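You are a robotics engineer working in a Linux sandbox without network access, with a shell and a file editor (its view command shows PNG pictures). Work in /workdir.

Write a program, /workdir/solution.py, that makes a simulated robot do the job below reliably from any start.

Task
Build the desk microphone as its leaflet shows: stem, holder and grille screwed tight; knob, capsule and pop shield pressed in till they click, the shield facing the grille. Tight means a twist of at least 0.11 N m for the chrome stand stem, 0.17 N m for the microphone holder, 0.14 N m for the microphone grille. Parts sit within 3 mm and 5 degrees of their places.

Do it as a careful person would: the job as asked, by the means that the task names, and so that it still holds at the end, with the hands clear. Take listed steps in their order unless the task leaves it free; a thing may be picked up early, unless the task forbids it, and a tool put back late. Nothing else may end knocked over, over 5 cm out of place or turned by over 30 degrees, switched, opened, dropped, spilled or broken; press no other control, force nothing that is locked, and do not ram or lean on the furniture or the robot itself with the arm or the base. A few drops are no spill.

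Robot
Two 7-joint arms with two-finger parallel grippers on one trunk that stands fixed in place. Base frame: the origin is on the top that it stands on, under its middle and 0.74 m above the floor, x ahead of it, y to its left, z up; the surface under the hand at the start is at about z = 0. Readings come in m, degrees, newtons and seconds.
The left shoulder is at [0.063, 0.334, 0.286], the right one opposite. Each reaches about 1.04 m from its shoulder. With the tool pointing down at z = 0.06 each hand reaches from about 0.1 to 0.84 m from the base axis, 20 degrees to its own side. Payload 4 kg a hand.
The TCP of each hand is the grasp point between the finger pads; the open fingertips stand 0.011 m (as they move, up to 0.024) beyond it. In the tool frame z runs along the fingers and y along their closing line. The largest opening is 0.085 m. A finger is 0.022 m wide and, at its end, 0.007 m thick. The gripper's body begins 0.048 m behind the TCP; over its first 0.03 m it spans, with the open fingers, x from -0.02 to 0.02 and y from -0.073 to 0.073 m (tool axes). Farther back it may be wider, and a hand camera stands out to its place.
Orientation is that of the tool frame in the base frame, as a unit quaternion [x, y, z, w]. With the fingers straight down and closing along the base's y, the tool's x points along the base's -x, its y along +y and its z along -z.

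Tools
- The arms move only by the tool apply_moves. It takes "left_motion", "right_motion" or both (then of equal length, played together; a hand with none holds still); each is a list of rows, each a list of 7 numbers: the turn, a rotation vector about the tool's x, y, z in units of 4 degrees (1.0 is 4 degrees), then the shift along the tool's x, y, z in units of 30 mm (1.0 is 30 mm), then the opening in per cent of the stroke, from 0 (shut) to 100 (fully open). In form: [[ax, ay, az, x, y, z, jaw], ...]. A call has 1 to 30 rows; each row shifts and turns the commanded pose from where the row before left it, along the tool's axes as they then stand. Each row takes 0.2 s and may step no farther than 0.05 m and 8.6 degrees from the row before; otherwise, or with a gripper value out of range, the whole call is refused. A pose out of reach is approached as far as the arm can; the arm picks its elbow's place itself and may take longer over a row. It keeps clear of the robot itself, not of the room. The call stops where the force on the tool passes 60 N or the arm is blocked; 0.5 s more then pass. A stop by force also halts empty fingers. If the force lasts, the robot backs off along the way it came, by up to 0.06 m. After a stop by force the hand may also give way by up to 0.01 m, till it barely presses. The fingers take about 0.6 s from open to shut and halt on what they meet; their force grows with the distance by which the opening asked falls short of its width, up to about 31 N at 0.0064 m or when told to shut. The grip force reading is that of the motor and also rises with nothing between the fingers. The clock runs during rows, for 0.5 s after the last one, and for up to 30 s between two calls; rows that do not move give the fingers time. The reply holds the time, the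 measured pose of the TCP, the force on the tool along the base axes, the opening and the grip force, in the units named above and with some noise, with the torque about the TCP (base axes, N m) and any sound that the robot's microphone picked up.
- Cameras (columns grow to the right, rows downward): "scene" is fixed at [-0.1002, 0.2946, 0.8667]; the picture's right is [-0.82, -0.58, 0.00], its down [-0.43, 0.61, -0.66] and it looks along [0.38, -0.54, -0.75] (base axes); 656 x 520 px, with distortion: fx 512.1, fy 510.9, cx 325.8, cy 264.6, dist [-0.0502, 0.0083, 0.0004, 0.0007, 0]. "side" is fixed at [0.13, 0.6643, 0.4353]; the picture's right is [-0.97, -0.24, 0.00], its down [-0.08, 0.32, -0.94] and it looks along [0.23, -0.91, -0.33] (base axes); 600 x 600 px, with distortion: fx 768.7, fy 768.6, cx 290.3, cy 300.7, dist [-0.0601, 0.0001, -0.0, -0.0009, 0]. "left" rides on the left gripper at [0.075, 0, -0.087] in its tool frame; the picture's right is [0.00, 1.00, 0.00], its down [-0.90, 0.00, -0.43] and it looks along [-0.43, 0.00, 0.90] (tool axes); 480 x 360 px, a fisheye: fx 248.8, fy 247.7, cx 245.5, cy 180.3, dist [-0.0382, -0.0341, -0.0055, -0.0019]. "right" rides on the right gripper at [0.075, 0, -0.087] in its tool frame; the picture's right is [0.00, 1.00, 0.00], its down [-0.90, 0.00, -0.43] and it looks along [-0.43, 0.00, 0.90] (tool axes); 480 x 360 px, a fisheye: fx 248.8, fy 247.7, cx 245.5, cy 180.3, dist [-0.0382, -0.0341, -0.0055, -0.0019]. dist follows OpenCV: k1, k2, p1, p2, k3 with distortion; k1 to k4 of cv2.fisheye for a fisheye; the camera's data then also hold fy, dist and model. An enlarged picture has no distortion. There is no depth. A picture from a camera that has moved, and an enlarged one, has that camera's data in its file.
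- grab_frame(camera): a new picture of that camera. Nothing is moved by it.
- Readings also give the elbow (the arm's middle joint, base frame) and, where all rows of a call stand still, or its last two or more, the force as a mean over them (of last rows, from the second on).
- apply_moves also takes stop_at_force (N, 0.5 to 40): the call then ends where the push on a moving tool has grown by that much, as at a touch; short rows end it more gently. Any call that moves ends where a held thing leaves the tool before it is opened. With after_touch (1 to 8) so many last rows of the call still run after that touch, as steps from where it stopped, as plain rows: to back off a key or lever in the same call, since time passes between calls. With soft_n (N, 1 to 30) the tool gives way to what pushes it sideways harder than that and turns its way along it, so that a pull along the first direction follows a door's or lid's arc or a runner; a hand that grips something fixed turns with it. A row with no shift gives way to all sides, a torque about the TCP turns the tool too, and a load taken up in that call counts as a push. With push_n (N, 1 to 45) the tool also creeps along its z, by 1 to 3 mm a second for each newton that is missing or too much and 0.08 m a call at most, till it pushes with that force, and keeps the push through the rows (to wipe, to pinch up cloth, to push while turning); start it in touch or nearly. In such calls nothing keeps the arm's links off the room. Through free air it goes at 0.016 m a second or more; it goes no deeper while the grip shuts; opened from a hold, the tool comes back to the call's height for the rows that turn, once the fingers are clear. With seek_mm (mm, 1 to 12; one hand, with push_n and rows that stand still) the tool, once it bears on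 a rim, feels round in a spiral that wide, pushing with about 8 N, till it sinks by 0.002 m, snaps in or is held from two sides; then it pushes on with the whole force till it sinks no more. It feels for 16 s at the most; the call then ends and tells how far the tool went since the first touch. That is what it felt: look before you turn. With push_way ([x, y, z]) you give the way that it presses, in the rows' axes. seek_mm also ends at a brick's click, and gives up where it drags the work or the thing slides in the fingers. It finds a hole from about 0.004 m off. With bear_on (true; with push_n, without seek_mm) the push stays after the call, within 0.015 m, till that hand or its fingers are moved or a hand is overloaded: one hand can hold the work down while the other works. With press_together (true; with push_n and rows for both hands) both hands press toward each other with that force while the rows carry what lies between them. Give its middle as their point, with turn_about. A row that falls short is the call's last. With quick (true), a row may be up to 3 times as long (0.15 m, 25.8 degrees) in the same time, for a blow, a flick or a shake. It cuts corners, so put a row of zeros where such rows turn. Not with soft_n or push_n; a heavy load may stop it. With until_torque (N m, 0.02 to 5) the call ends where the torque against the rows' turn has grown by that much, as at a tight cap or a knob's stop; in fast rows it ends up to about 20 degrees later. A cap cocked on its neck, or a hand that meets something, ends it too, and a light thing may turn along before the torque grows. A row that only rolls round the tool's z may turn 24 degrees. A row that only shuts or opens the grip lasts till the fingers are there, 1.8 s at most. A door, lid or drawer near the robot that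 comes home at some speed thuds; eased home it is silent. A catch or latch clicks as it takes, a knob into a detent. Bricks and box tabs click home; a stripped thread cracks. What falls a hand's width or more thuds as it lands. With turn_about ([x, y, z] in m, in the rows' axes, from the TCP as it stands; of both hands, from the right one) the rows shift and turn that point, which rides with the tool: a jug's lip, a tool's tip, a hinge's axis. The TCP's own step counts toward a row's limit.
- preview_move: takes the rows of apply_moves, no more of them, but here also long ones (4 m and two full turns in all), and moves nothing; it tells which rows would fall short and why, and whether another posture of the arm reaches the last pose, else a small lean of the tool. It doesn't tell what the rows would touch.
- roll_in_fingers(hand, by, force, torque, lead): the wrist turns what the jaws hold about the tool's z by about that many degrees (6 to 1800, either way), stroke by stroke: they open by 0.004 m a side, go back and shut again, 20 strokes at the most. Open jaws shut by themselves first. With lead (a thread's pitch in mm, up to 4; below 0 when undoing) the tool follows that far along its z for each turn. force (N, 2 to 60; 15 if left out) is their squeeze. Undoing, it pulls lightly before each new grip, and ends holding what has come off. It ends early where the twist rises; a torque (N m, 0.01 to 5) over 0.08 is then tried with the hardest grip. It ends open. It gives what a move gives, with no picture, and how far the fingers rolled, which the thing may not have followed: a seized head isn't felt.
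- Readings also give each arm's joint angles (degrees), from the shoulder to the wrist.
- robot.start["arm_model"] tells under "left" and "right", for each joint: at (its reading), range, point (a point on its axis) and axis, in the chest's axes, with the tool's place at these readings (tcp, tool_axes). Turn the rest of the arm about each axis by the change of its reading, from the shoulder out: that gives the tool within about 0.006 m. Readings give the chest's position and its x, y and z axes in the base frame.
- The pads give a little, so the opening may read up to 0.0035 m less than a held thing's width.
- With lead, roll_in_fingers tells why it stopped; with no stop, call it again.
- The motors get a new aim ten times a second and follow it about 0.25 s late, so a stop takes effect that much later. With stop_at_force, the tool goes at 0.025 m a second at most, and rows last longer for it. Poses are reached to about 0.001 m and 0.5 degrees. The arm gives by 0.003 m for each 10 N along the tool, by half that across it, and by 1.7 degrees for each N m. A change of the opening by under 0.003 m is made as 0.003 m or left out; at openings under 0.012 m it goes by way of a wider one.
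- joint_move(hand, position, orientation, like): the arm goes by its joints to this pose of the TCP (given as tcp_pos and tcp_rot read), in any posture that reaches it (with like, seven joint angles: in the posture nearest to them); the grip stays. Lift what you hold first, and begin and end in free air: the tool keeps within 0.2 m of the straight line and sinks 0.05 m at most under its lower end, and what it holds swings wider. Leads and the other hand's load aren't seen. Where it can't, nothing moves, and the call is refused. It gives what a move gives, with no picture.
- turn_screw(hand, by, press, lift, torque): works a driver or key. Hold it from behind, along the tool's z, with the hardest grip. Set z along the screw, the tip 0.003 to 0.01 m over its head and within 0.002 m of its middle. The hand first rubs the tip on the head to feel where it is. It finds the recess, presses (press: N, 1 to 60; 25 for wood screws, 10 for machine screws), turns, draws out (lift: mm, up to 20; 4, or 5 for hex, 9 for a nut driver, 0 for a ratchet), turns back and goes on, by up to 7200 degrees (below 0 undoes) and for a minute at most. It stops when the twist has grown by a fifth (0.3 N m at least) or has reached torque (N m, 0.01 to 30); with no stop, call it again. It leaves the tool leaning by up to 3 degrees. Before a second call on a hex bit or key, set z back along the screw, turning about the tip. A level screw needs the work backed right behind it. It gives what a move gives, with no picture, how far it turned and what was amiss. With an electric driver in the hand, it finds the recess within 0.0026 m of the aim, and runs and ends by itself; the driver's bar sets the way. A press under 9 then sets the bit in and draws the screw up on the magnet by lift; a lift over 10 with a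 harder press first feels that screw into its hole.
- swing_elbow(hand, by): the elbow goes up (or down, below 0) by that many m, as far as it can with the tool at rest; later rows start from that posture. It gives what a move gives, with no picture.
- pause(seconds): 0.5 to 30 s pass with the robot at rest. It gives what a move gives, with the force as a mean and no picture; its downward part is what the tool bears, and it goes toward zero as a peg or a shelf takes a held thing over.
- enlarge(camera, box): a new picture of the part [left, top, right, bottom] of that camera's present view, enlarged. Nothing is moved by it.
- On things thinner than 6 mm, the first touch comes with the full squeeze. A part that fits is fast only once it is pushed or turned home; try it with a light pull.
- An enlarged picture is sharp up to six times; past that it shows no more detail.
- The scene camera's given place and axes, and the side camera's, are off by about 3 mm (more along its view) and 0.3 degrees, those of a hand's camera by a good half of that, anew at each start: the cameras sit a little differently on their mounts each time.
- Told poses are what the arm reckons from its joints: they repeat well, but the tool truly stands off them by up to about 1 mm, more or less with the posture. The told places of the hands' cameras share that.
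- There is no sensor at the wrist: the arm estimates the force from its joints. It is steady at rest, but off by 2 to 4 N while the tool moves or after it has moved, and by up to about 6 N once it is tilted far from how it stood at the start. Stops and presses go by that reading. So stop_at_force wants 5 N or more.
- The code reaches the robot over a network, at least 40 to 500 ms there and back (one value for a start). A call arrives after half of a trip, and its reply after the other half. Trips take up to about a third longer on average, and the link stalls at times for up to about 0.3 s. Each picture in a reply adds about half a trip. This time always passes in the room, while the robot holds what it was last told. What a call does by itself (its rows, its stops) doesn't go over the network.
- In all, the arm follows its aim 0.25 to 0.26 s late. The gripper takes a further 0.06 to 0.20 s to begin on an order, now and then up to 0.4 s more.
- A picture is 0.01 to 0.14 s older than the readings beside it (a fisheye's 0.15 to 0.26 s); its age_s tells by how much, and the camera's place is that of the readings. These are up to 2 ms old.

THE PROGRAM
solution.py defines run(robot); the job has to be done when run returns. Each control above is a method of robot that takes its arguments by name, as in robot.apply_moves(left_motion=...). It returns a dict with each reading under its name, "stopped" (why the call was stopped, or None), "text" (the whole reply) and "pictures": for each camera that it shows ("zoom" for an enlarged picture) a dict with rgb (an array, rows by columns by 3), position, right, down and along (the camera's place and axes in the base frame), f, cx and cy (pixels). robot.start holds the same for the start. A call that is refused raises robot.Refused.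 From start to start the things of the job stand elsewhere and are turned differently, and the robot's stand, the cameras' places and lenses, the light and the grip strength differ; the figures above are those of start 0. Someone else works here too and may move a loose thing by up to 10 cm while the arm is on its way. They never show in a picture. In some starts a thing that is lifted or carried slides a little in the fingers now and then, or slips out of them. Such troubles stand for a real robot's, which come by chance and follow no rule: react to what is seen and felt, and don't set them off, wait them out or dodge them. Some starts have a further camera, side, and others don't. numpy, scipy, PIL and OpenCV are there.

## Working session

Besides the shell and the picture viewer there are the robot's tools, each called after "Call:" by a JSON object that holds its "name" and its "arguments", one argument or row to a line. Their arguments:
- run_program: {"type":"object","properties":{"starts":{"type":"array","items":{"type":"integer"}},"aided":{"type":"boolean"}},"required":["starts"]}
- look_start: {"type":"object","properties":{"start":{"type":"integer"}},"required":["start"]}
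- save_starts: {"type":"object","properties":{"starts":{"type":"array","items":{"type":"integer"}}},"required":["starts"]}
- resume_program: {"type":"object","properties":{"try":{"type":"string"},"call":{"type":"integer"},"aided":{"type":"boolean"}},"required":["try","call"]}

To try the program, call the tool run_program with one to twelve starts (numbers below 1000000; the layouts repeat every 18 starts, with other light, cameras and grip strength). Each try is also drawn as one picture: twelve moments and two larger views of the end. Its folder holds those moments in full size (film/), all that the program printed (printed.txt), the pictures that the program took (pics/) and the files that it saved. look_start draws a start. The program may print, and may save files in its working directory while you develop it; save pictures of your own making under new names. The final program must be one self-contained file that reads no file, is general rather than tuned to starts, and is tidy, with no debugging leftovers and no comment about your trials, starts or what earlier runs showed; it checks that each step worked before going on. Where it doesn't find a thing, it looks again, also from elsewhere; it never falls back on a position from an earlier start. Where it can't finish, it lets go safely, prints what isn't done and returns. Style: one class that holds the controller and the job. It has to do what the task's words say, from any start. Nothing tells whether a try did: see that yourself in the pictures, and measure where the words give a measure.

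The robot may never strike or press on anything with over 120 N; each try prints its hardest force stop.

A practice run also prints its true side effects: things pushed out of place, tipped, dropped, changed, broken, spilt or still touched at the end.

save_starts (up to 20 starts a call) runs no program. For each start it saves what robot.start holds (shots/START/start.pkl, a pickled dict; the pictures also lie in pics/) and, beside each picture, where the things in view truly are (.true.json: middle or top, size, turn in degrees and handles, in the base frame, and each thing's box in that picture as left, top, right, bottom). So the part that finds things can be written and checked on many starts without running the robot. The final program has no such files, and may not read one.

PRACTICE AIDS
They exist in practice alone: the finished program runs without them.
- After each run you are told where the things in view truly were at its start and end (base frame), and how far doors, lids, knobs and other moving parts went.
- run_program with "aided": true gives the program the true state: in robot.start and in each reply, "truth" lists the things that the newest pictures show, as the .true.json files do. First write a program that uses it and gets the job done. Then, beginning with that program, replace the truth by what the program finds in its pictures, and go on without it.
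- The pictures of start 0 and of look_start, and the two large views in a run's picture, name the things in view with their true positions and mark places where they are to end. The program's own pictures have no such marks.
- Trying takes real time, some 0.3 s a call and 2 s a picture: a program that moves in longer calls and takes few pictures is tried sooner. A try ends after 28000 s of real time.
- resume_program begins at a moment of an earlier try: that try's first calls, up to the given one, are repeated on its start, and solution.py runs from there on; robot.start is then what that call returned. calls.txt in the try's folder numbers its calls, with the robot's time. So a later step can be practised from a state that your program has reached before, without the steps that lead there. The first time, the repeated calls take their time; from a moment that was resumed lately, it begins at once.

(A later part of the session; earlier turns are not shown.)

```bash
cd /workdir && cat src/d_vision.py src/dd_search.py
```

```text
# ---------------------------------------------------------------- seeing edges

def lens_pixel(lens, local):
    """The pixel of a fisheye picture that shows a point of the camera's frame."""
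    off_axis = np.radians(angle_between(local, UP))
    bent = off_axis * (1 + sum(k * off_axis ** (2 * n + 2) for n, k in enumerate(lens["dist"][:4])))
    return np.array([lens["cx"], lens["cy"]]) + np.array([lens["f"], lens.get("fy", lens["f"])]) * bent * unit(local[:2])


def project(view, points):
    local = (np.asarray(points) - view.place[:3, 3]) @ view.place[:3, :3]
    return view.centre + view.f * local[..., :2] / np.maximum(local[..., 2:], 1e-3)


def rays(view, pixels):
    flat = (np.asarray(pixels, float) - view.centre) / view.f
    return np.concatenate([flat, np.ones_like(flat[..., :1])], -1) @ view.place[:3, :3].T


def on_level(view, pixels, height):
    """Where the pixels' rays meet the level plane at this height."""
    way = rays(view, pixels)
    return view.place[:3, 3] + way * (height - view.place[2, 3]) / np.minimum(way[..., 2:], -1e-3)


def pixel_size(view, point):
    return float((point - view.place[:3, 3]) @ view.place[:3, 2] / view.f)


def softened(view, level):
    """The picture as floats, blurred by about 2 ** level pixels."""
    if level not in view.blurred:
        view.blurred[level] = cv2.GaussianBlur(view.rgb.astype(np.float32), (0, 0), 0.8 * 2 ** level)
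    return view.blurred[level]


def sample(image, pixels):
    pixels = pixels.astype(np.float32)
    flat = pixels.reshape(len(pixels), -1, 2)
    values = cv2.remap(image, flat, None, cv2.INTER_LINEAR, borderMode=cv2.BORDER_REPLICATE)
    return values.reshape(pixels.shape[:-1] + (-1,))


def shadow(view, hulls):
    """The pixels that convex things with these corners cover."""
    mask = np.zeros(view.rgb.shape[:2], np.uint8)
    for corners in hulls:
        if ((corners - view.place[:3, 3]) @ view.place[:3, 2]).max() > 0.02:
            pixels = project(view, corners) - view.centre
            pixels = view.centre + pixels / np.maximum(np.abs(pixels).max(1, keepdims=True) / 8000, 1)
            cv2.fillConvexPoly(mask, cv2.convexHull(pixels.astype(np.int32)), 1)
    return mask


def hand_mask(view):
    """The pixels that the camera's own gripper covers, with what it carries."""
    if view.covered is None:
        half, tip = view.opening / 2, fingertip(view.opening)
        blocks = [[(x, y, z) for x in (-0.021, 0.021) for y in (-0.045, 0.045) for z in (-0.06, -0.046)]]
        for side in (-1, 1):
            blocks.append([(x, side * (half + y), z) for x in (-0.0118, 0.0118) for y in (-0.0006, 0.0078)
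                           for z in (tip + 0.001, tip - 0.04)])
            blocks.append([(x, side * (half + y), z) for x in (-0.008, 0.008) for y in (0.005, 0.015)
                           for z in (tip - 0.004, tip - 0.04)])
            blocks.append([(x, side * y, z) for x in (-0.021, 0.021) for y, z in (
                (half + 0.001, tip - 0.038), (half + 0.032, tip - 0.038), (0.075, -0.06), (0.012, -0.06))])
        view.covered = shadow(view, [transform(view.tool, block) for block in blocks + view.carried])
    return view.covered


def in_sight(view, pixels):
    size = np.array(view.rgb.shape[1::-1])
    inside = ((pixels > 2) & (pixels < size - 3)).all(-1)
    index = np.clip(pixels, 0, size - 1).astype(int)
    return inside & (hand_mask(view)[index[..., 1], index[..., 0]] == 0)


def hidden(eye, points, obstacles):
    """Which points an obstacle hides from the eye."""
    steps = np.minimum(np.arange(0, 0.34, 0.004), np.linalg.norm(eye - points, axis=1)[:, None])
    return clearance(points[:, None] + unit(eye - points)[:, None] * steps[..., None], 0.0, obstacles) < 0


def lathe_outline(shape, eye, spacing):
    """Points and tangents on the rims and flanks of a solid of revolution that an eye can see."""
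    counts = np.maximum(2 * np.pi * shape.rims[:, 0] / spacing, 10).astype(int)
    angles = np.concatenate([(np.arange(n) + 0.5) * 2 * np.pi / n for n in counts])
    rims = np.repeat(shape.rims, counts, 0)
    outward, upward = eye[0] * np.cos(angles) + eye[1] * np.sin(angles) - rims[:, 0], eye[2] - rims[:, 1]
    turns_away = (rims[:, 3] * outward > rims[:, 2] * upward) != (rims[:, 5] * outward > rims[:, 4] * upward)
    shown = turns_away | ((rims[:, 2:4] * rims[:, 4:]).sum(1) < np.cos(np.radians(25)))
    angles, radii, heights = angles[shown], rims[shown, 0], rims[shown, 1]
    slopes = np.zeros((len(angles), 2))

    starts, ways = shape.profile, np.roll(shape.profile, -1, 0) - shape.profile
    flank = (ways[:, 1] > 1e-6) & (starts[:, 0] + ways[:, 0] > 0)
    starts, ways = starts[flank], ways[flank]
    grazing = (starts[:, 0] + ways[:, 0] / ways[:, 1] * (eye[2] - starts[:, 1])) / max(np.hypot(*eye[:2]), 1e-9)
    counts = np.where(np.abs(grazing) < 1, np.round(np.linalg.norm(ways, axis=1) / spacing), 0).astype(int)
    shares = np.concatenate([(np.arange(n) + 0.5) / max(n, 1) for n in counts] + [[]])
    along = np.repeat(starts, counts, 0) + shares[:, None] * np.repeat(ways, counts, 0)
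    spread = np.repeat(np.arccos(np.clip(grazing, -1, 1)), counts)
    facing = np.arctan2(eye[1], eye[0])
    round_rim = np.arange(len(angles) + 2 * len(spread)) < len(angles)
    angles = np.concatenate([angles, facing + spread, facing - spread])
    radii, heights = np.concatenate([radii, along[:, 0], along[:, 0]]), np.concatenate([heights, along[:, 1], along[:, 1]])
    slopes = np.vstack([slopes, np.repeat(ways, counts, 0), np.repeat(ways, counts, 0)])

    cos, sin = np.cos(angles), np.sin(angles)
    points = np.column_stack([radii * cos, radii * sin, heights])
    tangents = np.column_stack([slopes[:, 0] * cos - round_rim * sin, slopes[:, 0] * sin + round_rim * cos, slopes[:, 1]])
    steps = np.hypot(2 * shape.radius, shape.height) * np.linspace(0.1, 1, 28)[:, None] ** 2
    trail = points[:, None] + unit(eye - points)[:, None] * steps
    rows = np.clip(trail[..., 2] / 1e-4, -1, len(shape.solid) - 1).astype(int)
    columns = np.minimum(np.hypot(trail[..., 0], trail[..., 1]) / 1e-4, shape.solid.shape[1] - 1).astype(int)
    seen = ~shape.solid[rows, columns].any(1)
    return points[seen], unit(tangents[seen])


def mirrored_horizon(shape, eye, up, spacing):
    """Points where the polished stretches of a solid of revolution show the eye the edge of the table."""
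    points = [np.zeros((0, 3))]
    for radius, foot, top in shape.mirrors:
        heights = np.arange(foot + spacing / 2, top, spacing)
        lean = (eye[2] - heights) * up[2] / max(np.hypot(*eye[:2]) * np.hypot(*up[:2]), 1e-9)
        heights, spread = heights[np.abs(lean) < 0.8], np.arccos(lean[np.abs(lean) < 0.8]) / 2
        halfway = np.radians(azimuth(unit(eye[:2]) + unit(up[:2])))
        points += [np.column_stack([radius * np.cos(angles), radius * np.sin(angles), heights])
                   for angles in (halfway + spread, halfway - spread)]
    return np.vstack(points)


def outline(model, place, view, spacing):
    """The model's visible edges: points in the base frame, their pixels and the edges' normals there."""
    points, tangents = [], []
    for shape, offset in model.lathes:
        frame_of = place @ offset
        eye = (view.place[:3, 3] - frame_of[:3, 3]) @ frame_of[:3, :3]
        edges, ways = lathe_outline(shape, eye, spacing)
        horizon = mirrored_horizon(shape, eye, frame_of[2, :3], spacing)
        points.append(transform(frame_of, np.vstack([edges, horizon])))
        tangents.append(np.vstack([ways, np.tile(UP, (len(horizon), 1))]) @ frame_of[:3, :3].T)
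    for start, end in model.lines:
        start, end = transform(place, [start, end])
        count = int(np.linalg.norm(end - start) / spacing) + 1
        points.append(np.linspace(start, end, count + 2)[1:-1])
        tangents.append(np.tile(unit(end - start), (count, 1)))
    points, tangents = np.vstack(points), np.vstack(tangents)
    pixels = project(view, points)
    along = project(view, points + 1e-4 * tangents) - pixels
    length = np.linalg.norm(along, axis=1) * pixel_size(view, place[:3, 3]) / 1e-4
    keep = in_sight(view, pixels) & (length > 0.3)
    if view.blinds:
        keep &= ~hidden(view.place[:3, 3], points, view.blinds)
    return points[keep], pixels[keep], unit(along[keep])[:, ::-1] * [1, -1]


def edge_profiles(view, pixels, normals, step, reach):
    """How clearly a crisp edge, faint or strong, runs along each point at -reach to reach steps along its normal."""
    image = softened(view, int(np.clip(np.round(np.log2(step)), 0, 4)))
    across = np.arange(-reach - 2.5, reach + 3)[:, None, None] * step * normals[:, None, None, :]
    along = np.array([-2, -1, 0, 1, 2])[:, None] * 1.4 * step * (normals[:, ::-1] * [1, -1])[:, None, None, :]
    colours = sample(image, pixels[:, None, None, :] + across + along)
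    mean = colours.mean(2)
    contrast = np.linalg.norm(np.diff(mean, axis=1), axis=2)
    ragged = np.linalg.norm(np.diff(colours - mean[:, :, None], axis=1), axis=3).mean(2)
    ridge = np.maximum(contrast[:, 2:-2] - (contrast[:, :-4] + contrast[:, 4:]) / 2, 0)
    floor = 0.006 * (mean.mean((1, 2))[:, None] + 20) + 0.7 * ragged[:, 2:-2]
    crest = np.maximum(np.maximum(ridge, np.roll(ridge, 1, 1)), np.roll(ridge, -1, 1))
    return ridge / (crest + 1e-6) * crest ** 2 / (crest ** 2 + floor ** 2)


def edge_equations(model, place, views, step_size, reach, spacing):
    """Edge profiles, and how each edge moves, in steps, with the model's pose and with the camera's mount."""
    profiles, moves = [np.zeros((0, 2 * reach + 1))], [np.zeros((0, 12))]
    middle = transform(place, model.middle)
    for view in views:
        points, pixels, normals = outline(model, place, view, spacing)
        if len(points):
            step = max(step_size / pixel_size(view, middle), 0.7)
            local = (points - view.place[:3, 3]) @ view.place[:3, :3]
            slope = np.column_stack([normals, -(normals * local[:, :2]).sum(1) / local[:, 2]]) * view.f / local[:, 2:] / step
            pull = slope @ view.place[:3, :3].T
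            profiles.append(edge_profiles(view, pixels, normals, step, reach))
            moves.append(np.hstack([pull, np.cross(points - middle, pull), -slope, -np.cross(local, slope)]))
    return np.vstack(profiles), np.vstack(moves)


def best_change(profiles, moves, spread, centre):
    """The change, of about this spread round the centre, that lays the most edge points on edges."""
    random = np.random.default_rng(0)
    profiles = np.pad(cv2.GaussianBlur(profiles, (5, 1), 0.8), ((0, 0), (1, 1)), constant_values=profiles.mean())
    rows, last = np.arange(len(profiles)) * profiles.shape[1], profiles.shape[1] - 1
    changes = np.vstack([np.zeros(len(spread)), centre + random.normal(size=(1200, len(spread))) * spread])
    for scale in (0.4, 0.25, 0.15, 0.08, 0.04, 0):
        columns = np.clip(changes @ moves.T + last / 2 + 0.5, 0, last).astype(int)
        scores = profiles.ravel()[rows + columns].mean(1) - 0.004 * (((changes - centre) / spread) ** 2).sum(1)
        best = changes[np.argsort(-scores)[:12 + int(60 * scale)]]
        noise = random.normal(size=(700, len(spread))) * (random.random((700, len(spread))) < 0.6)
        changes = np.vstack([best, best[np.arange(700) % len(best)] + scale * noise * spread])
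    return best[0]


def fit(model, place, views, spread, axes=np.eye(3), mount_spread=None, coarsest=0.0004):
    """Pulls a model onto the edges in the pictures.

    The spread is how far each shift and turn (in radians) about the given axes may be off. With a mount_spread
    the camera's mount is corrected as well, in the views themselves.
    """
    if not views:
        return place
    finest = max(0.00018, 0.7 * min(pixel_size(view, transform(place, model.middle)) for view in views))
    spread, total = np.array([*spread, *(mount_spread or [1e-8] * 6)]), np.zeros(12)
    for step_size, reach in zip([*np.geomspace(max(coarsest, finest), finest, 3), finest], (14, 14, 4, 3)):
        profiles, moves = edge_equations(model, place, views, step_size, reach, max(model.size / 22, 0.001))
        if len(profiles) < 12:
            break
        moves[:, :3], moves[:, 3:6] = moves[:, :3] @ axes, moves[:, 3:6] @ axes
        change = best_change(profiles, moves, spread, -total) if reach > 4 else np.zeros(12)
        offsets = np.arange(-reach, reach + 1)
        for _ in range(4):
            likely = profiles ** 2 * np.exp(-0.5 * ((offsets - (moves @ change)[:, None]) / 1.3) ** 2)
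            mass = likely.sum(1) + 1e-12
            weight = mass / (mass + 0.3)
            change = np.linalg.solve(moves.T @ (moves * weight[:, None]) + np.diag(4 / spread ** 2),
                                     moves.T @ (weight * (likely @ offsets) / mass) - 4 * total / spread ** 2)
        total += change
        middle = transform(place, model.middle)
        place = pose(middle + axes @ change[:3], Rotation.from_rotvec(axes @ change[3:6]).as_matrix()) @ shifted(place, -middle)
        if mount_spread:
            for view in views:
                view.place, view.covered = view.place @ twist_pose(change[6:]), None
    return place


def evidence(model, place, views, step_size=0.00025):
    """The share of the model's edges that the pictures show where it has them, beyond mere chance."""
    profiles = edge_equations(model, place, views, step_size, 7, max(model.size / 30, 0.001))[0]
    if len(profiles) < 12:
        return 0.0
    chance = cv2.dilate(profiles, np.ones((1, 2)))[:, [1, 2, 3, -3, -2, -1]].mean()
    return float(max(np.maximum(profiles[:, 7], 0.9 * profiles[:, [6, 8]].max(1)).mean() - 0.7 * chance, 0))


# ---------------------------------------------------------------- finding things

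WORK_MIDDLE, WORK_HALF_SIZE = np.array([[0.33, -0.03], [0.36, 0.65]])
STANDING, LOOSE = (0.002, 0.002, 0.0005, 0.001, 0.001, 0.02), (0.002, 0.002, 0.0012, 0.05, 0.05, 0.05)


def band(values, low, high, softness):
    return np.clip(np.minimum(values - low, high - values) / softness + 0.5, 0, 1)


def tint(view, colour):
    """How much each pixel looks like a surface of this colour, from 0 to 1."""
    hue, saturation, value = cv2.split(cv2.cvtColor(softened(view, 0) / 255, cv2.COLOR_RGB2HSV))
    plain = band(saturation, -1, 0.19, 0.08)
    if colour == "metal":
        grey = cv2.GaussianBlur(view.rgb.min(2).astype(np.float32), (0, 0), 0.6)
        contrast = np.abs(grey - cv2.GaussianBlur(grey, (0, 0), 2.5)) / (cv2.GaussianBlur(grey, (0, 0), 5) + 20)
        return band(cv2.GaussianBlur(contrast * plain, (0, 0), 3), 0.04, 9, 0.06)
    return {"orange": band(hue, 8, 28, 4) * band(saturation, 0.53, 2, 0.1),
            "gold": band(hue, 39.5, 62, 4) * band(saturation, 0.27, 2, 0.1),
            "teal": band(hue, 160, 198, 8) * band(saturation, 0.22, 2, 0.1),
            "blue": band(hue, 200, 230, 6) * band(saturation, 0.33, 2, 0.1),
            "black": plain * band(value, -1, 0.5, 0.4), "grey": plain,
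            "unwooden": band(saturation, -1, 0.23, 0.08)}[colour].astype(np.float32)


def patch(view, point, cell, half):
    """The picture round a point, redrawn with pixels that are as wide as a cell there."""
    scale = pixel_size(view, point) / cell
    warp = np.column_stack([scale * np.eye(2), half - scale * project(view, point)])
    smooth = cv2.GaussianBlur(view.rgb, (0, 0), 0.4 / scale) if scale < 0.8 else view.rgb
    size = (2 * half + 1,) * 2
    return SimpleNamespace(rgb=cv2.warpAffine(smooth, warp, size, borderMode=cv2.BORDER_REPLICATE), f=view.f * scale,
                           centre=warp @ [*view.centre, 1], place=view.place, blurred={}, blinds=(),
                           covered=cv2.warpAffine(hand_mask(view), warp, size, flags=cv2.INTER_NEAREST, borderValue=1))


def edge_maps(view):
    """For eight directions, how clearly an edge that faces that way passes each pixel."""
    image = softened(view, 0)
    brightness = cv2.GaussianBlur(image.mean(2), (0, 0), 3) + 20
    right, down = (cv2.Sobel(image, cv2.CV_32F, dx, 1 - dx) / 8 for dx in (1, 0))
    contrast = [np.linalg.norm(right * c + down * s, axis=2) / brightness for c, s, _ in map(heading, np.arange(8) * 22.5)]
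    maps = []
    for k in range(8):
        clear = np.maximum(contrast[k] - 1.5 * contrast[k - 4], 0).astype(np.float32)
        clear = cv2.GaussianBlur(clear / (clear + 0.06), (0, 0), 0.7)
        maps.append(1.5 * (clear - 0.5 * cv2.GaussianBlur(clear, (0, 0), 4)))
    return np.array(maps)


def matches(model, places, views, span):
    """Each pose slid level by up to a span to where it best explains the pictures, with a score; the best first."""
    cell = min(max(model.size / 32, 0.0006), 0.002)
    reach = int(span / cell)
    shifts = cell * np.stack(np.meshgrid(*[np.arange(-reach, reach + 1)] * 2, [0]), -1).reshape(-1, 3)
    point = np.mean([transform(place, model.middle) for place in places], 0)
    scores = np.zeros((len(places), len(shifts)))
    for view in views:
        small = patch(view, point, cell, int((1.25 * model.size + span) / cell) + 12)
        maps = np.concatenate([edge_maps(small), tint(small, model.colour)[None]]) * (small.covered == 0)
        margin = reach + 4
        windows = sliding_window_view(np.pad(maps, ((0, 0), (margin, margin), (margin, margin))).astype(np.float32),
                                      (2 * margin + 1,) * 2, (1, 2))
        small.covered = np.zeros_like(small.covered)
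        for place, total in zip(places, scores):
            _, pixels, normals = outline(model, place, small, 3 * cell)
            ways = np.round(np.arctan2(normals[:, 1], normals[:, 0]) * 8 / np.pi).astype(int) % 8
            pixels = np.round(pixels).astype(int)
            inside = np.clip(np.round(project(small, transform(place, model.inside))), 0, len(small.rgb) - 1).astype(int)
            found = windows[ways, pixels[:, 1], pixels[:, 0]].sum(0) / max(len(ways), 10)
            found *= 0.3 + 0.7 * np.sqrt(windows[8, inside[:, 1], inside[:, 0]].mean(0))
            middle = transform(place, model.middle)
            moved = project(small, middle + shifts) - project(small, middle) + margin
            total += sample(found.astype(np.float32), moved.reshape(2 * reach + 1, -1, 2)).ravel() / len(views)
    ranked = np.argsort(-scores.max(1))
    return [(scores[k].max(), shifted(places[k], shifts[scores[k].argmax()])) for k in ranked]


def likeness(model, place, views):
    """How well a thing at this pose explains the pictures, by its edges and its colour, from 0 to 1."""
    colours, middle = [], transform(place, model.middle)
    for view in views:
        small = patch(view, middle, 0.0007, int(model.size / 0.0007) + 12)
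        inside = transform(place, model.inside)
        pixels = project(small, inside)
        shown = in_sight(small, pixels) & ~hidden(view.place[:3, 3], inside, view.blinds)
        colours += list(sample(tint(small, model.colour), pixels)[shown, 0])
    if len(colours) < 5:
        return 0.0
    step = max(0.00025, 0.8 * min(pixel_size(view, middle) for view in views))
    return evidence(model, place, views, step) * min(0.25 + 1.5 * np.mean(colours), 1)


def sightings(model, views, height, known):
    """Points at this height where the pictures show a blot of a thing's colour and size; the clearest first."""
    found = []
    for view in views:
        width = 0.4 * model.size / pixel_size(view, on_level(view, view.centre, height))
        shrink = max(int(width / 3), 1)
        taken = hand_mask(view) | shadow(view, [solid.corners for solid in known + view.robot])
        shown = cv2.blur(tint(view, model.colour) * (cv2.dilate(taken, np.ones((15, 15))) == 0), (shrink, shrink))
        shown = shown[shrink // 2::shrink, shrink // 2::shrink]
        blots = cv2.GaussianBlur(shown, (0, 0), width / shrink) - 0.7 * cv2.GaussianBlur(shown, (0, 0), 3 * width / shrink)
        rows, columns = np.nonzero((blots == cv2.dilate(blots, np.ones((7, 7)))) & (blots > 0.03))
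        found += zip(blots[rows, columns], on_level(view, np.column_stack([columns, rows]) * shrink + shrink // 2, height))
    points = []
    for _, point in sorted(found, key=score, reverse=True):
        if (np.abs(point[:2] - WORK_MIDDLE) < WORK_HALF_SIZE).all() and all(
                np.linalg.norm(point - other) > 0.5 * model.size + 0.008 for other in points):
            points.append(point)
    return points


def facing(views, point, obstacles=(), most=3):
    """Of the pictures that show the point, a few from different places."""
    def off_centre(view):
        return np.linalg.norm(project(view, point) - np.array(view.rgb.shape[1::-1]) / 2)

    chosen = []
    for view in sorted(views, key=off_centre):
        if (in_sight(view, project(view, point[None]))[0] and not hidden(view.place[:3, 3], point[None], obstacles)[0]
                and all(gap(view.place, other.place)[0] > 0.02 for other in chosen)):
            chosen.append(view)
    return chosen[:most]


def attitudes(name):
    """The ways that a part may rest: on its foot, on its head, on its side, or leaning on an edge."""
    tilts = [(0, 1), (180, 1), (90, 40)]
    tilts += {"ring": [(20, 10), (160, 10)], "stem": [(75, 30), (105, 30)]}.get(name, [])
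    return [frame(np.cos(np.radians(tilt)) * UP + np.sin(np.radians(tilt)) * heading(way), UP + 0.01 * heading(0))
            for tilt, count in tilts for way in np.arange(count) * 360 / count]


def best_match(model, places, views, span, spread, known=()):
    """The likeness and pose of the best fit that comes from sliding these poses, of those clear of known solids."""
    tried, best = [], (0.0, None)
    for _, place in matches(model, places, views, span)[:30]:
        if clearance(transform(place, model.inside)[None], 0.0, known)[0] > -0.004 and all(
                gap(place, other)[1] > 12 or abs(place[2, 3] - other[2, 3]) > 0.006 for other in tried):
            tried.append(place)
            place = fit(model, place, views, spread, coarsest=min(model.size / 90, 0.001))
            best = max(best, (likeness(model, place, views), place), key=score)
        if len(tried) == 4:
            break
    return best


def end_for_end(model, place):
    return place @ pose(model.middle, turn((1, 0, 0), 180)) @ pose(-model.middle)


def polished(model, seen, place, views):
    """The best likeness and pose that fitting anew from all round a pose gives, also with the thing end for end."""
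    for _ in range(3):
        flipped = end_for_end(model, place)
        starts = [shifted(start, distance * way) for way in CIRCLE[::2]
                  for start, distance in ((place, 0.005), (flipped, 0.004), (flipped, 0.009))]
        starts += [shifted(place, distance * unit(view.place[:3, 3] - place[:3, 3]))
                   for view in views for distance in (-0.012, -0.006, 0.006, 0.012)]
        fits = [fit(model, start, views, LOOSE) for start in starts]
        scores = [likeness(model, option, views) for option in fits]
        if max(scores) < seen + 0.01:
            break
        seen, place = max(scores), fits[int(np.argmax(scores))]
    return seen, place


def find_base(views, known, with_knob=False):
    model, best = MODELS["base"], (0.0, None)
    marks = [(SHAPES["knob"], pose(SEATS["knob"].at)) if with_knob else model.lathes[2], model.lathes[3]]
    for point in sightings(model, views, BOARD_TOP + BASE_TOP, known)[:4]:
        shown = facing(views, point)
        seen, place = best_match(model, [pose([*point[:2], BOARD_TOP])], shown, 0.05, STANDING) if shown else best
        if seen > best[0]:
            turned = [place @ pose(rotation=turn(UP, way)) for way in range(0, 360, 3)]
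            details = SimpleNamespace(**{**vars(model), "lathes": marks})
            place = max(turned, key=lambda option: evidence(details, option, shown, 0.0008))
            best = seen, fit(model, place, shown, STANDING)
    return best


def find_leaflet(views):
    """The leaflet's pose, from the front edge and the ends of the broad sheet of paper on the top."""
    xs, ys = np.meshgrid(np.arange(0.3, 0.7, 0.004), np.arange(-0.6, 0.5, 0.004), indexing="ij")
    grid, paper, seen = np.stack([xs, ys, 0 * xs], -1), 0 * xs, 0 * xs + 1e-9
    for view in views:
        pixels = project(view, grid)
        paper += in_sight(view, pixels) * sample(tint(view, "unwooden"), pixels)[..., 0]
        seen += in_sight(view, pixels)
    behind = cv2.blur((paper / seen).astype(np.float32), (1, 7))
    step = np.roll(behind, -4, 0) - np.roll(behind, 4, 0)
    step[:4] = step[-4:] = 0
    row, column = np.unravel_index(cv2.blur(step, (105, 1), borderType=cv2.BORDER_CONSTANT).argmax(), xs.shape)
    shown = [view for view in views if in_sight(view, project(view, grid[row, max(column - 50, 0):column + 50])).sum() > 25]
    places = [pose(grid[row, column], turn(UP, way)) for way in np.arange(-12, 12.1, 1)]
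    return best_match(MODELS["leaflet"], places, shown, 0.04, STANDING) if shown else (0.0, None)


def find_cloth(views):
    """Points on the top that lie under cloth."""
    grid = np.stack(np.meshgrid(np.arange(0, 0.7, 0.02), np.arange(-0.7, 0.7, 0.02), [0.005]), -1).reshape(-1, 3)
    cloth, seen = np.zeros((2, len(grid)))
    for view in views:
        pixels = project(view, grid)
        cloth += in_sight(view, pixels) * sample(cv2.blur(tint(view, "blue"), (15, 15)), pixels)[:, 0]
        seen += in_sight(view, pixels)
    return grid[cloth > 0.7 * np.maximum(seen, 1)]
```

```bash
cd /workdir && cat src/de_grips.py src/e_control.py
```

```text
# ---------------------------------------------------------------- grips

# For each part: the width that the pads close on, the stretch of its height that they may take, and how high
# over its foot the fingertips stand when it is held from above to be fitted.
GRIPS = {name: SimpleNamespace(width=width / 1000, low=low / 1000, high=high / 1000, tips=tips / 1000)
         for name, (width, low, high, tips) in dict(
             knob=(22, 0, 16, 3), stem=(18, 22, 55, 30), holder=(51, 13, 46, 22), body=(42, 20, 85, 60),
             ring=(56, 0, 11, 2.5), capsule=(24.5, 12, 26, 11.5), grille=(41, 12, 38, 15), shield=(6, 0, 0, 212)).items()}
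FINGER_ROOM, HOVER, WIDE_OF_BODY, SIDE_APPROACH = 0.012, 0.07, 0.065, 0.13


def grips_from_above(name):
    """Tool poses in a part's frame that hold it along its axis, and their costs."""
    grip = GRIPS[name]
    ways = (90, 270) if name == "shield" else range(0, 360, 15)
    rises = np.repeat([0, 0.002, 0.004], len(ways))
    return np.array([pose((grip.tips + rise + fingertip(grip.width)) * UP, pointing_down(way))
                     for rise, way in zip(rises, cycle(ways))]), 300 * rises


def standing_way(grip, tilt):
    """Which way is up in a part's frame when it is set down from a grip, with its axis at this tilt."""
    return np.cos(np.radians(tilt)) * UP - np.sin(np.radians(tilt)) * unit(grip[:3, 2] * [1, 1, 0])


def overhang(name, grips, spheres, tilt):
    """How far the hand comes under the lowest point of a part that it sets down at this tilt, for grips alike in turn."""
    up = standing_way(grips[0], tilt)
    lowest = ((carried_by(grips, spheres) - MODELS[name].middle) @ up - spheres[:, 3]).min(1)
    return -lowest - depth_below(name, frame(up).T)


def all_round(place, grips, costs):
    """These grips, alike in turn, at each spin about the part's axis in which the hand comes from above."""
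    found, found_costs = [grips[:0]], [costs[:0]]
    for way in range(0, 360, 15) if len(grips) else ():
        spun = pose(rotation=turn(UP, way)) @ grips
        pointing = place[:3, :3] @ spun[0, :3, :3]
        slant, roll = angle_between(pointing[:, 2], -UP), abs(angle_between(pointing[:, 1], UP) - 90)
        if slant < 66 and roll < 33:
            found.append(spun)
            found_costs.append(costs + (slant / 50) ** 4 + roll / 15)
    return np.concatenate(found), np.concatenate(found_costs)


def leaning_grips(name, place, tilt):
    """Tool poses in a part's frame that can take it as it rests and set it down at this tilt, and their costs."""
    grip, shape, along = GRIPS[name], SHAPES[name], np.arange(-0.03, 0.03, 0.001)
    spheres = hand_spheres(grip.width, grip.width + FINGER_ROOM)
    drop = 0.003 if tilt == 90 or name in ("knob", "ring") else -0.0015
    heights = np.arange(grip.low - 0.01, grip.high + 0.01, max(0.0015, (grip.high - grip.low) / 12))
    asides, heights = (a.reshape(-1, 1) for a in np.meshgrid(np.arange(-0.009, 0.01, 0.0015), heights))
    found = []
    for lean in (lean for lean in range(-165, 181, 15) if abs(abs(lean) - tilt) <= 60):
        cos, sin, _ = heading(lean)
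        x, z, level = asides * cos + along * sin, asides * sin - along * cos, heights + along
        touched = (np.abs(x) < 0.009) & (z < 0.009) & (z > -0.026)
        holding = touched & (level > grip.low) & (level < grip.high)
        contact = 0.001 * holding.sum(1)
        sound = contact >= min(0.009, 0.4 * (grip.high - grip.low))
        if shape.radius > grip.width / 2 + 0.0004:
            sound &= ~(touched & (level < grip.low)).any(1)
        rotation = pointing_down(0) @ turn((0, 1, 0), lean)
        offsets = asides * [cos, 0, sin] + (fingertip(grip.width) - 0.011) * UP
        tools = np.array([pose(spot, rotation) for spot in heights * UP - offsets @ rotation.T])
        under = overhang(name, tools, spheres, tilt)
        sound &= (under < drop) & (clearance(carried_by(tools, PALM), PALM[:, 3], solids(name, pose())) > 0.004)
        cost = (100 * np.maximum(0.02 - contact, 0) + 200 * np.maximum(0.004 + under, 0) + 30 * np.abs(asides[:, 0])
                + 30 * np.abs((level * holding).sum(1) / np.maximum(holding.sum(1), 1) - shape.height / 2)
                + ((abs(lean) - tilt) / 50) ** 4)
        found.append(all_round(place, tools[sound], cost[sound]))
    return [np.concatenate(column) for column in zip(*found)]


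def grips_by_the_ends(name, place):
    """Tool poses in the frame of a lying part that hold it between its foot and its top, and their costs."""
    height = SHAPES[name].height
    asides, depths = (a.ravel() for a in np.meshgrid([-0.004, -0.002, 0, 0.002, 0.004], [0.004, 0.006, 0.008]))
    tools = np.array([pose((depth - fingertip(height), aside, height / 2), frame((1, 0, 0), (0, 1, 0)))
                      for aside, depth in zip(asides, depths)])
    return all_round(place, tools, 150 * (np.abs(asides) + 0.008 - depths))


def grip_choices(name, place):
    """Sets of grips to try in turn: the tilt to set the part down at, the width held, the tool poses and their costs.

    A tilt of None stands for the grip from above with which the part is fitted.
    """
    width, tilt = GRIPS[name].width, angle_between(place[:3, 2], UP)
    if tilt < 35:
        yield None, width, *grips_from_above(name)
    if name != "shield":
        for goal in (0, 90, 180):
            yield goal, width, *leaning_grips(name, place, goal)
        if 60 < tilt < 120 and SHAPES[name].height < FULL_OPENING - FINGER_ROOM:
            yield 90, SHAPES[name].height, *grips_by_the_ends(name, place)


def grips_on_the_waist(body):
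    """Tool poses that hold the standing body from the side, between the ring and the grille, and their costs."""
    tools, costs = [], []
    for way, slant, camera in product(range(0, 360, 10), (0, 8, 16), (UP, -UP)):
        pointing = unit(heading(way) - np.tan(np.radians(slant)) * UP)
        tools.append(pose(transform(body, 0.063 * UP) - 0.008 * pointing, frame(pointing, camera)))
        costs.append(slant / 16)
    return np.array(tools), np.array(costs)


def squeezed(name, place, by_the_ends):
    """A part's pose in the tool frame once the pads have centred it and set it square to them."""
    middle, axis = middle_of(name, place) * [1, 0, 1], place[:3, 2] * ([0, 1, 0] if by_the_ends else [1, 0, 1])
    rotation = frame(axis, (1, 0, 0) if by_the_ends else (0, 1, 0))
    return pose(middle - rotation @ MODELS[name].middle, rotation)


def way_out(tool):
    """The way up that keeps a thing midway between the pads."""
    closing = tool[..., :3, 1]
    return unit(UP - closing * closing[..., 2:])


def drawn_back(tools, distance):
    return tools @ pose(-distance * UP)


def backed_off(tools, distance):
    tools = np.array(tools)
    tools[..., :3, 3] += distance * way_out(tools)
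    return tools


# ---------------------------------------------------------------- the robot and its job

TALLEST_THING, STEADYING_HAND = 0.28, "left"
CERTAIN, SURE, LIKELY = 0.4, 0.25, 0.17


def require(condition, otherwise):
    if not condition:
        raise RuntimeError(otherwise)


class MicrophoneBuilder:
    """Drives both arms and their cameras, and does the job with them."""

    def __init__(self, robot):
        self.robot = robot
        self.state = dict(robot.start)
        chest = pose(self.state["chest position"], frame(self.state["chest axes"][2], self.state["chest axes"][0]))
        self.arms = {hand: arm_chain(self.state["arm_model"][hand], chest) for hand in HANDS}
        self.lenses = {hand: robot.start["pictures"][hand] for hand in HANDS}
        self.mount_error = {hand: np.eye(4) for hand in HANDS}
        self.aim = {hand: self.tool(hand) for hand in HANDS}
        self.jaws = {hand: FULL_OPENING for hand in HANDS}
        self.load = {hand: None for hand in HANDS}
        self.way_back = {hand: None for hand in HANDS}
        self.things, self.clutter, self.decoys, self.fastened, self.fitted = {}, [], [], [], []
        self.settled, self.heard, self.sides = True, "", cycle((0, 180, 90, 270))

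    # ------------------------------------------------------------ readings and plain moves

    def call(self, control, **arguments):
        reply = getattr(self.robot, control)(**arguments)
        self.state.update(reply)
        self.heard += " ".join(line for line in reply["text"].splitlines() if line.startswith("heard"))
        if control not in ("enlarge", "preview_move"):
            self.settled = control == "pause"
        require("left the tool" not in (reply["stopped"] or ""), "a part slipped out of the fingers")
        return reply

    def tool(self, hand):
        return pose(self.state[hand + "_tcp_pos"], Rotation.from_quat(self.state[hand + "_tcp_rot"]).as_matrix())

    def joints(self, hand):
        return np.array(self.state[hand + "_joint angles"], float)

    def width(self, hand):
        return self.state[hand + "_gripper_width"]

    def settle(self):
        if not self.settled:
            self.call("pause", seconds=0.5)

    def upthrust(self, hand):
        self.settle()
        return self.state[hand + "_ft_force"][2]

    def row(self, hand, swing=(0, 0, 0), shift=(0, 0, 0)):
        opening = float(np.clip(100 * self.jaws[hand] / FULL_OPENING, 0, 100))
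        return [float(a) / 4 for a in swing] + [float(s) / 0.03 for s in shift] + [opening]

    def rows_to(self, hand, target, speed):
        start = self.aim[hand]
        distance, angle = gap(start, target)
        swing = np.degrees(Rotation.from_matrix(start[:3, :3].T @ target[:3, :3]).as_rotvec())
        count = int(np.ceil(max(distance / (0.2 * speed), angle / 8, 1)))
        step = (target[:3, 3] - start[:3, 3]) / count
        return [self.row(hand, swing / count, step @ blend(start, target, k / count)[:3, :3]) for k in range(count)]

    def line(self, hand, target, speed=0.18, **options):
        """Moves the tool in a straight line; tells whether it got there without a stop."""
        rows = self.rows_to(hand, target, speed)
        start = self.aim[hand]
        for first in range(0, len(rows), 30):
            if self.call("apply_moves", **{hand + "_motion": rows[first:first + 30]}, **options)["stopped"]:
                way = target[:3, 3] - start[:3, 3]
                share = (self.tool(hand)[:3, 3] - start[:3, 3]) @ way / max(way @ way, 1e-12)
                self.aim[hand] = blend(start, target, np.clip(share, 0, 1)) if way @ way > 1e-6 else self.tool(hand)
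                return False
        distance, angle = gap(self.tool(hand), target)
        arrived = distance < 0.008 and angle < 3
        self.aim[hand] = target if arrived else self.tool(hand)
        return arrived

    def trim(self, hand, target, tolerance=0.0004):
        """Takes out what the arm falls short of a pose that it was sent to."""
        for _ in range(3):
            self.settle()
            error = target[:3, 3] - self.tool(hand)[:3, 3]
            if not tolerance < np.linalg.norm(error) < 0.004:
                break
            self.line(hand, shifted(self.aim[hand], 0.8 * error))

    def set_jaws(self, hand, opening):
        self.jaws[hand] = opening
        self.call("apply_moves", **{hand + "_motion": [self.row(hand)]})

    # ------------------------------------------------------------ planned moves

    def robot_solids(self, hand, alone=False):
        """The robot's stand, and unless this hand is taken to be alone, the other arm."""
        found = [cylinder((0, 0, 0), (0, 0, 0.075), 0.052), box(pose(), (-0.12, -0.032, 0.07), (0.072, 0.032, 0.11)),
                 cylinder((0, 0, 0.1), (-0.27, 0, 1.1), 0.03)]
        for side, arm in self.arms.items():
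            found.append(cylinder(arm.point[0] * [1, 1, 0], arm.point[0] * [1, 1, 0] + 0.34 * UP, 0.052))
            if side != hand and not alone:
                points = forward(arm, self.joints(side)[None])[1][0]
                found += [cylinder(points[1], points[3] + 0.05 * unit(points[3] - points[1]), 0.065),
                          cylinder(points[3], points[5] + 0.05 * unit(points[5] - points[3]), 0.06),
                          box(self.tool(side), (-0.06, -0.075, -0.36), (0.105, 0.075, -0.03)),
                          box(self.tool(side), (-0.012, -0.057, -0.03), (0.012, 0.057, 0.024))]
        return found

    def known(self, *ignore):
        return [solid for name, place in self.things.items() if name not in ignore for solid in solids(name, place)]

    def obstacles(self, hand, *ignore, alone=False):
        """Everything that this hand has to keep clear of."""
        top = box(pose(), (-1, -2, -1), (2, 2, 0 if "leaflet" in self.things else TALLEST_THING))
        return [top] + self.robot_solids(hand, alone) + self.known(*ignore) + self.clutter

    def envelope(self, hand, *openings):
        """Spheres in the tool frame round the hand and what it carries."""
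        spheres = hand_spheres(*(openings or [self.width(hand)]))
        if self.load[hand]:
            spheres = np.vstack([spheres, part_spheres(self.load[hand].name, self.load[hand].place)])
        return spheres

    def room(self, hand, joints, spheres, obstacles):
        """The least room round the hand and round the limbs, for rows of joint angles."""
        tools, points, _ = forward(self.arms[hand], joints)
        centres = carried_by(tools, spheres)
        limbs, radii = limb_spheres(points)
        own = np.linalg.norm(centres[:, :len(PALM), None] - limbs[:, None, :4], axis=-1)
        own = (own - spheres[:len(PALM), 3, None] - radii[:4]).min((1, 2))
        return clearance(centres, spheres[:, 3], obstacles), np.minimum(clearance(limbs, radii, obstacles), own)

    def raised(self, hand, joints, heights):
        """The postures that these lead to when the tool goes straight up to the heights, and which are sound."""
        arm = self.arms[hand]
        targets = forward(arm, joints)[0]
        rise = np.maximum(heights - targets[:, 2, 3], 0)
        sound = np.ones(len(joints), bool)
        stages = int(np.ceil(rise.max() / 0.05))
        for _ in range(stages):
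            targets[:, 2, 3] += rise / stages
            before = joints
            joints, reached = solve_joints(arm, targets, joints, 5)
            sound &= reached & (np.abs(joints - before).max(1) < 30) & np.isfinite(strain(arm, joints))
        return joints, sound

    def best_postures(self, hand, tools, alone=False):
        """For each tool pose the least awkward posture that keeps the limbs clear, and its cost."""
        arm = self.arms[hand]
        joints, reached = postures(arm, tools)
        cost = np.where(reached, strain(arm, joints), np.inf)
        cost += 0.004 * np.abs(joints - self.joints(hand)).max(-1)
        usable = np.isfinite(cost)
        if usable.any():
            limbs = self.room(hand, joints[usable], PALM, self.obstacles(hand, alone=alone))[1]
            cost[usable] += np.where(limbs > 0.015, np.clip(0.05 - limbs, 0, None) * 30, np.inf)
        best = cost.argmin(1)
        return joints[np.arange(len(tools)), best], cost[np.arange(len(tools)), best]

    def route(self, hand, start, goal):
        """Postures to pass between two: straight up, over by the joints with room to spare, and straight down."""
        obstacles, spheres = self.obstacles(hand), self.envelope(hand)
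        ends = np.array([start, goal])
        options = [list(ends)]
        lowest = forward(self.arms[hand], ends)[0][:, 2, 3].min()
        for height in [h for h in (0.1, 0.14, 0.19, 0.25, 0.32, 0.4, 0.48) if h > lowest + 0.02]:
            tops, sound = self.raised(hand, ends, height)
            if sound.any():
                options.append(list(np.where(sound[:, None], tops, options[-1])))
        for first, last in options[::-1][:3]:
            for fold in ([0, -15, 0, 0, 0, 0, 0], [0, -25, 0, 15, 0, 0, 0], [0, -10, 0, -15, 0, 0, 0],
                         [0, 10, 0, -35, 0, 0, 0]):
                options.append([first, (first + last) / 2 + fold, last])
            options.append([first, np.array([first[0], 5, 0, 85, 0, 90, first[6]]),
                            np.array([last[0], 5, 0, 85, 0, 90, last[6]]), last])
        at_hand, at_limbs = self.room(hand, ends, spheres, obstacles)
        least_climb, least_limbs = min(0.004, at_hand.min() - 0.002), min(0.012, at_limbs.min() - 0.003)
        for least_hand in (0.025, 0.012):
            for corners in options:
                at_hand, at_limbs = self.room(hand, between(corners), spheres, obstacles)
                if at_hand.min() > least_hand and at_limbs.min() > least_limbs and all(
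                        self.room(hand, between(climb), spheres, obstacles)[0].min() > least_climb
                        for climb in ([start, corners[0]], [corners[-1], goal])):
                    return corners
        return None

    def swing_to(self, hand, goal):
        """Goes by the joints, in hops short enough for the tool to stay near the straight line."""
        arm, start = self.arms[hand], self.joints(hand)
        for hops in range(1, 11):
            path = forward(arm, np.linspace(start, goal, 10 * hops + 1))[0][:, :3, 3]
            pieces = [path[10 * k:10 * k + 11] for k in range(hops)]
            bulge = max(np.linalg.norm(piece - np.linspace(piece[0], piece[-1], 11), axis=1).max() for piece in pieces)
            sag = max(piece[[0, -1], 2].min() - piece[:, 2].min() for piece in pieces)
            if bulge < (0.012 if self.load[hand] else 0.1) and sag < 0.03:
                break
        return all(self.hop(hand, joints) for joints in np.linspace(start, goal, hops + 1)[1:])

    def hop(self, hand, joints, halvings=3):
        target = forward(self.arms[hand], joints[None])[0][0]
        try:
            stopped = self.call("joint_move", hand=hand, position=target[:3, 3].tolist(), like=joints.tolist(),
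                                orientation=Rotation.from_matrix(target[:3, :3]).as_quat().tolist())["stopped"]
        except self.robot.Refused:
            return halvings > 0 and all(self.hop(hand, end, halvings - 1) for end in ((self.joints(hand) + joints) / 2, joints))
        self.aim[hand] = self.tool(hand) if stopped else target
        return not stopped

    def travel(self, hand, target, joints):
        """Takes the tool to a pose in the given posture, over everything in the way."""
        corners = self.route(hand, self.joints(hand), joints)
        if corners is None:
            return False
        rise = forward(self.arms[hand], np.array([self.joints(hand), corners[0]]))[0][:, 2, 3]
        if rise[1] - rise[0] > 0.003 and not self.line(hand, shifted(self.aim[hand], (rise[1] - rise[0]) * UP)):
            return False
        if not all(self.swing_to(hand, corner) for corner in corners[1:]):
            return False
        return np.allclose(self.aim[hand], target, atol=2e-4) or self.line(hand, target)

    def reach(self, hand, tools, costs=0.0, margin=0.02):
        """Takes the tool to the cheapest of these poses that it can get to; tells which, or None."""
        tools, spheres = np.array(tools), self.envelope(hand)
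        free = np.flatnonzero(clearance(carried_by(tools, spheres), spheres[:, 3], self.obstacles(hand)) > margin)
        if len(free):
            joints, cost = self.best_postures(hand, tools[free])
            cost += np.broadcast_to(costs, len(tools))[free]
            for k in np.argsort(cost)[:8]:
                if np.isfinite(cost[k]) and self.travel(hand, tools[free[k]], joints[k]):
                    return free[k]
        return None

    def park(self, hand):
        """Puts a hand out to its own side, where it is in nobody's way."""
        side = np.sign(self.arms[hand].point[0, 1])
        if self.tool(hand)[1, 3] * side < 0.58 or self.tool(hand)[2, 3] < 0.35:
            places = [pose((0.2, side * 0.66, 0.4), pointing_down(way)) for way in range(0, 360, 30)]
            require(self.reach(hand, places) is not None, f"the {hand} arm finds no way to its side")

    def use(self, hand):
        self.park(HANDS[hand == "left"])

    def roll(self, hand, wrist):
        """Turns the last joint alone to this angle, if there is room for it."""
        goal = np.array([*self.joints(hand)[:6], wrist])
        room = self.room(hand, between([self.joints(hand), goal]), self.envelope(hand), self.obstacles(hand))
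        return min(room[0].min(), room[1].min()) > 0.012 and self.swing_to(hand, goal)

    # ------------------------------------------------------------ pictures

    def camera(self, hand):
        return self.tool(hand) @ CAMERA_MOUNT @ self.mount_error[hand]

    def shoot(self, hand, point, radius, blinds=()):
        """An enlarged picture of the ball round a point, or None if the camera does not face it.

        The blinds are solids behind which no edges are looked for.
        """
        self.settle()
        lens, load = self.lenses[hand], self.load[hand]
        local = transform(inverse(self.camera(hand)), point)
        if angle_between(local, UP) > 55:
            return None
        centre = lens_pixel(lens, local)
        half = max(lens["f"] * np.arctan(radius / np.linalg.norm(local)), 36)
        size = np.array(lens["rgb"].shape[1::-1])
        low, high = np.clip(centre - half, 0, size), np.clip(centre + half, 0, size)
        if (high - low).min() < 20:
            return None
        picture = self.call("enlarge", camera=hand, box=[int(v) for v in (*low, *high)])["pictures"]["zoom"]
        told = pose(picture["position"], frame(picture["along"], picture["right"]))
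        return SimpleNamespace(rgb=picture["rgb"], f=picture["f"], centre=np.array([picture["cx"], picture["cy"]]),
                               told=told, place=told @ self.mount_error[hand], tool=told @ inverse(CAMERA_MOUNT),
                               opening=self.width(hand), robot=self.robot_solids(hand), blinds=blinds, blurred={}, covered=None,
                               carried=[solid.corners for solid in solids(load.name, load.place)] if load else [])
```

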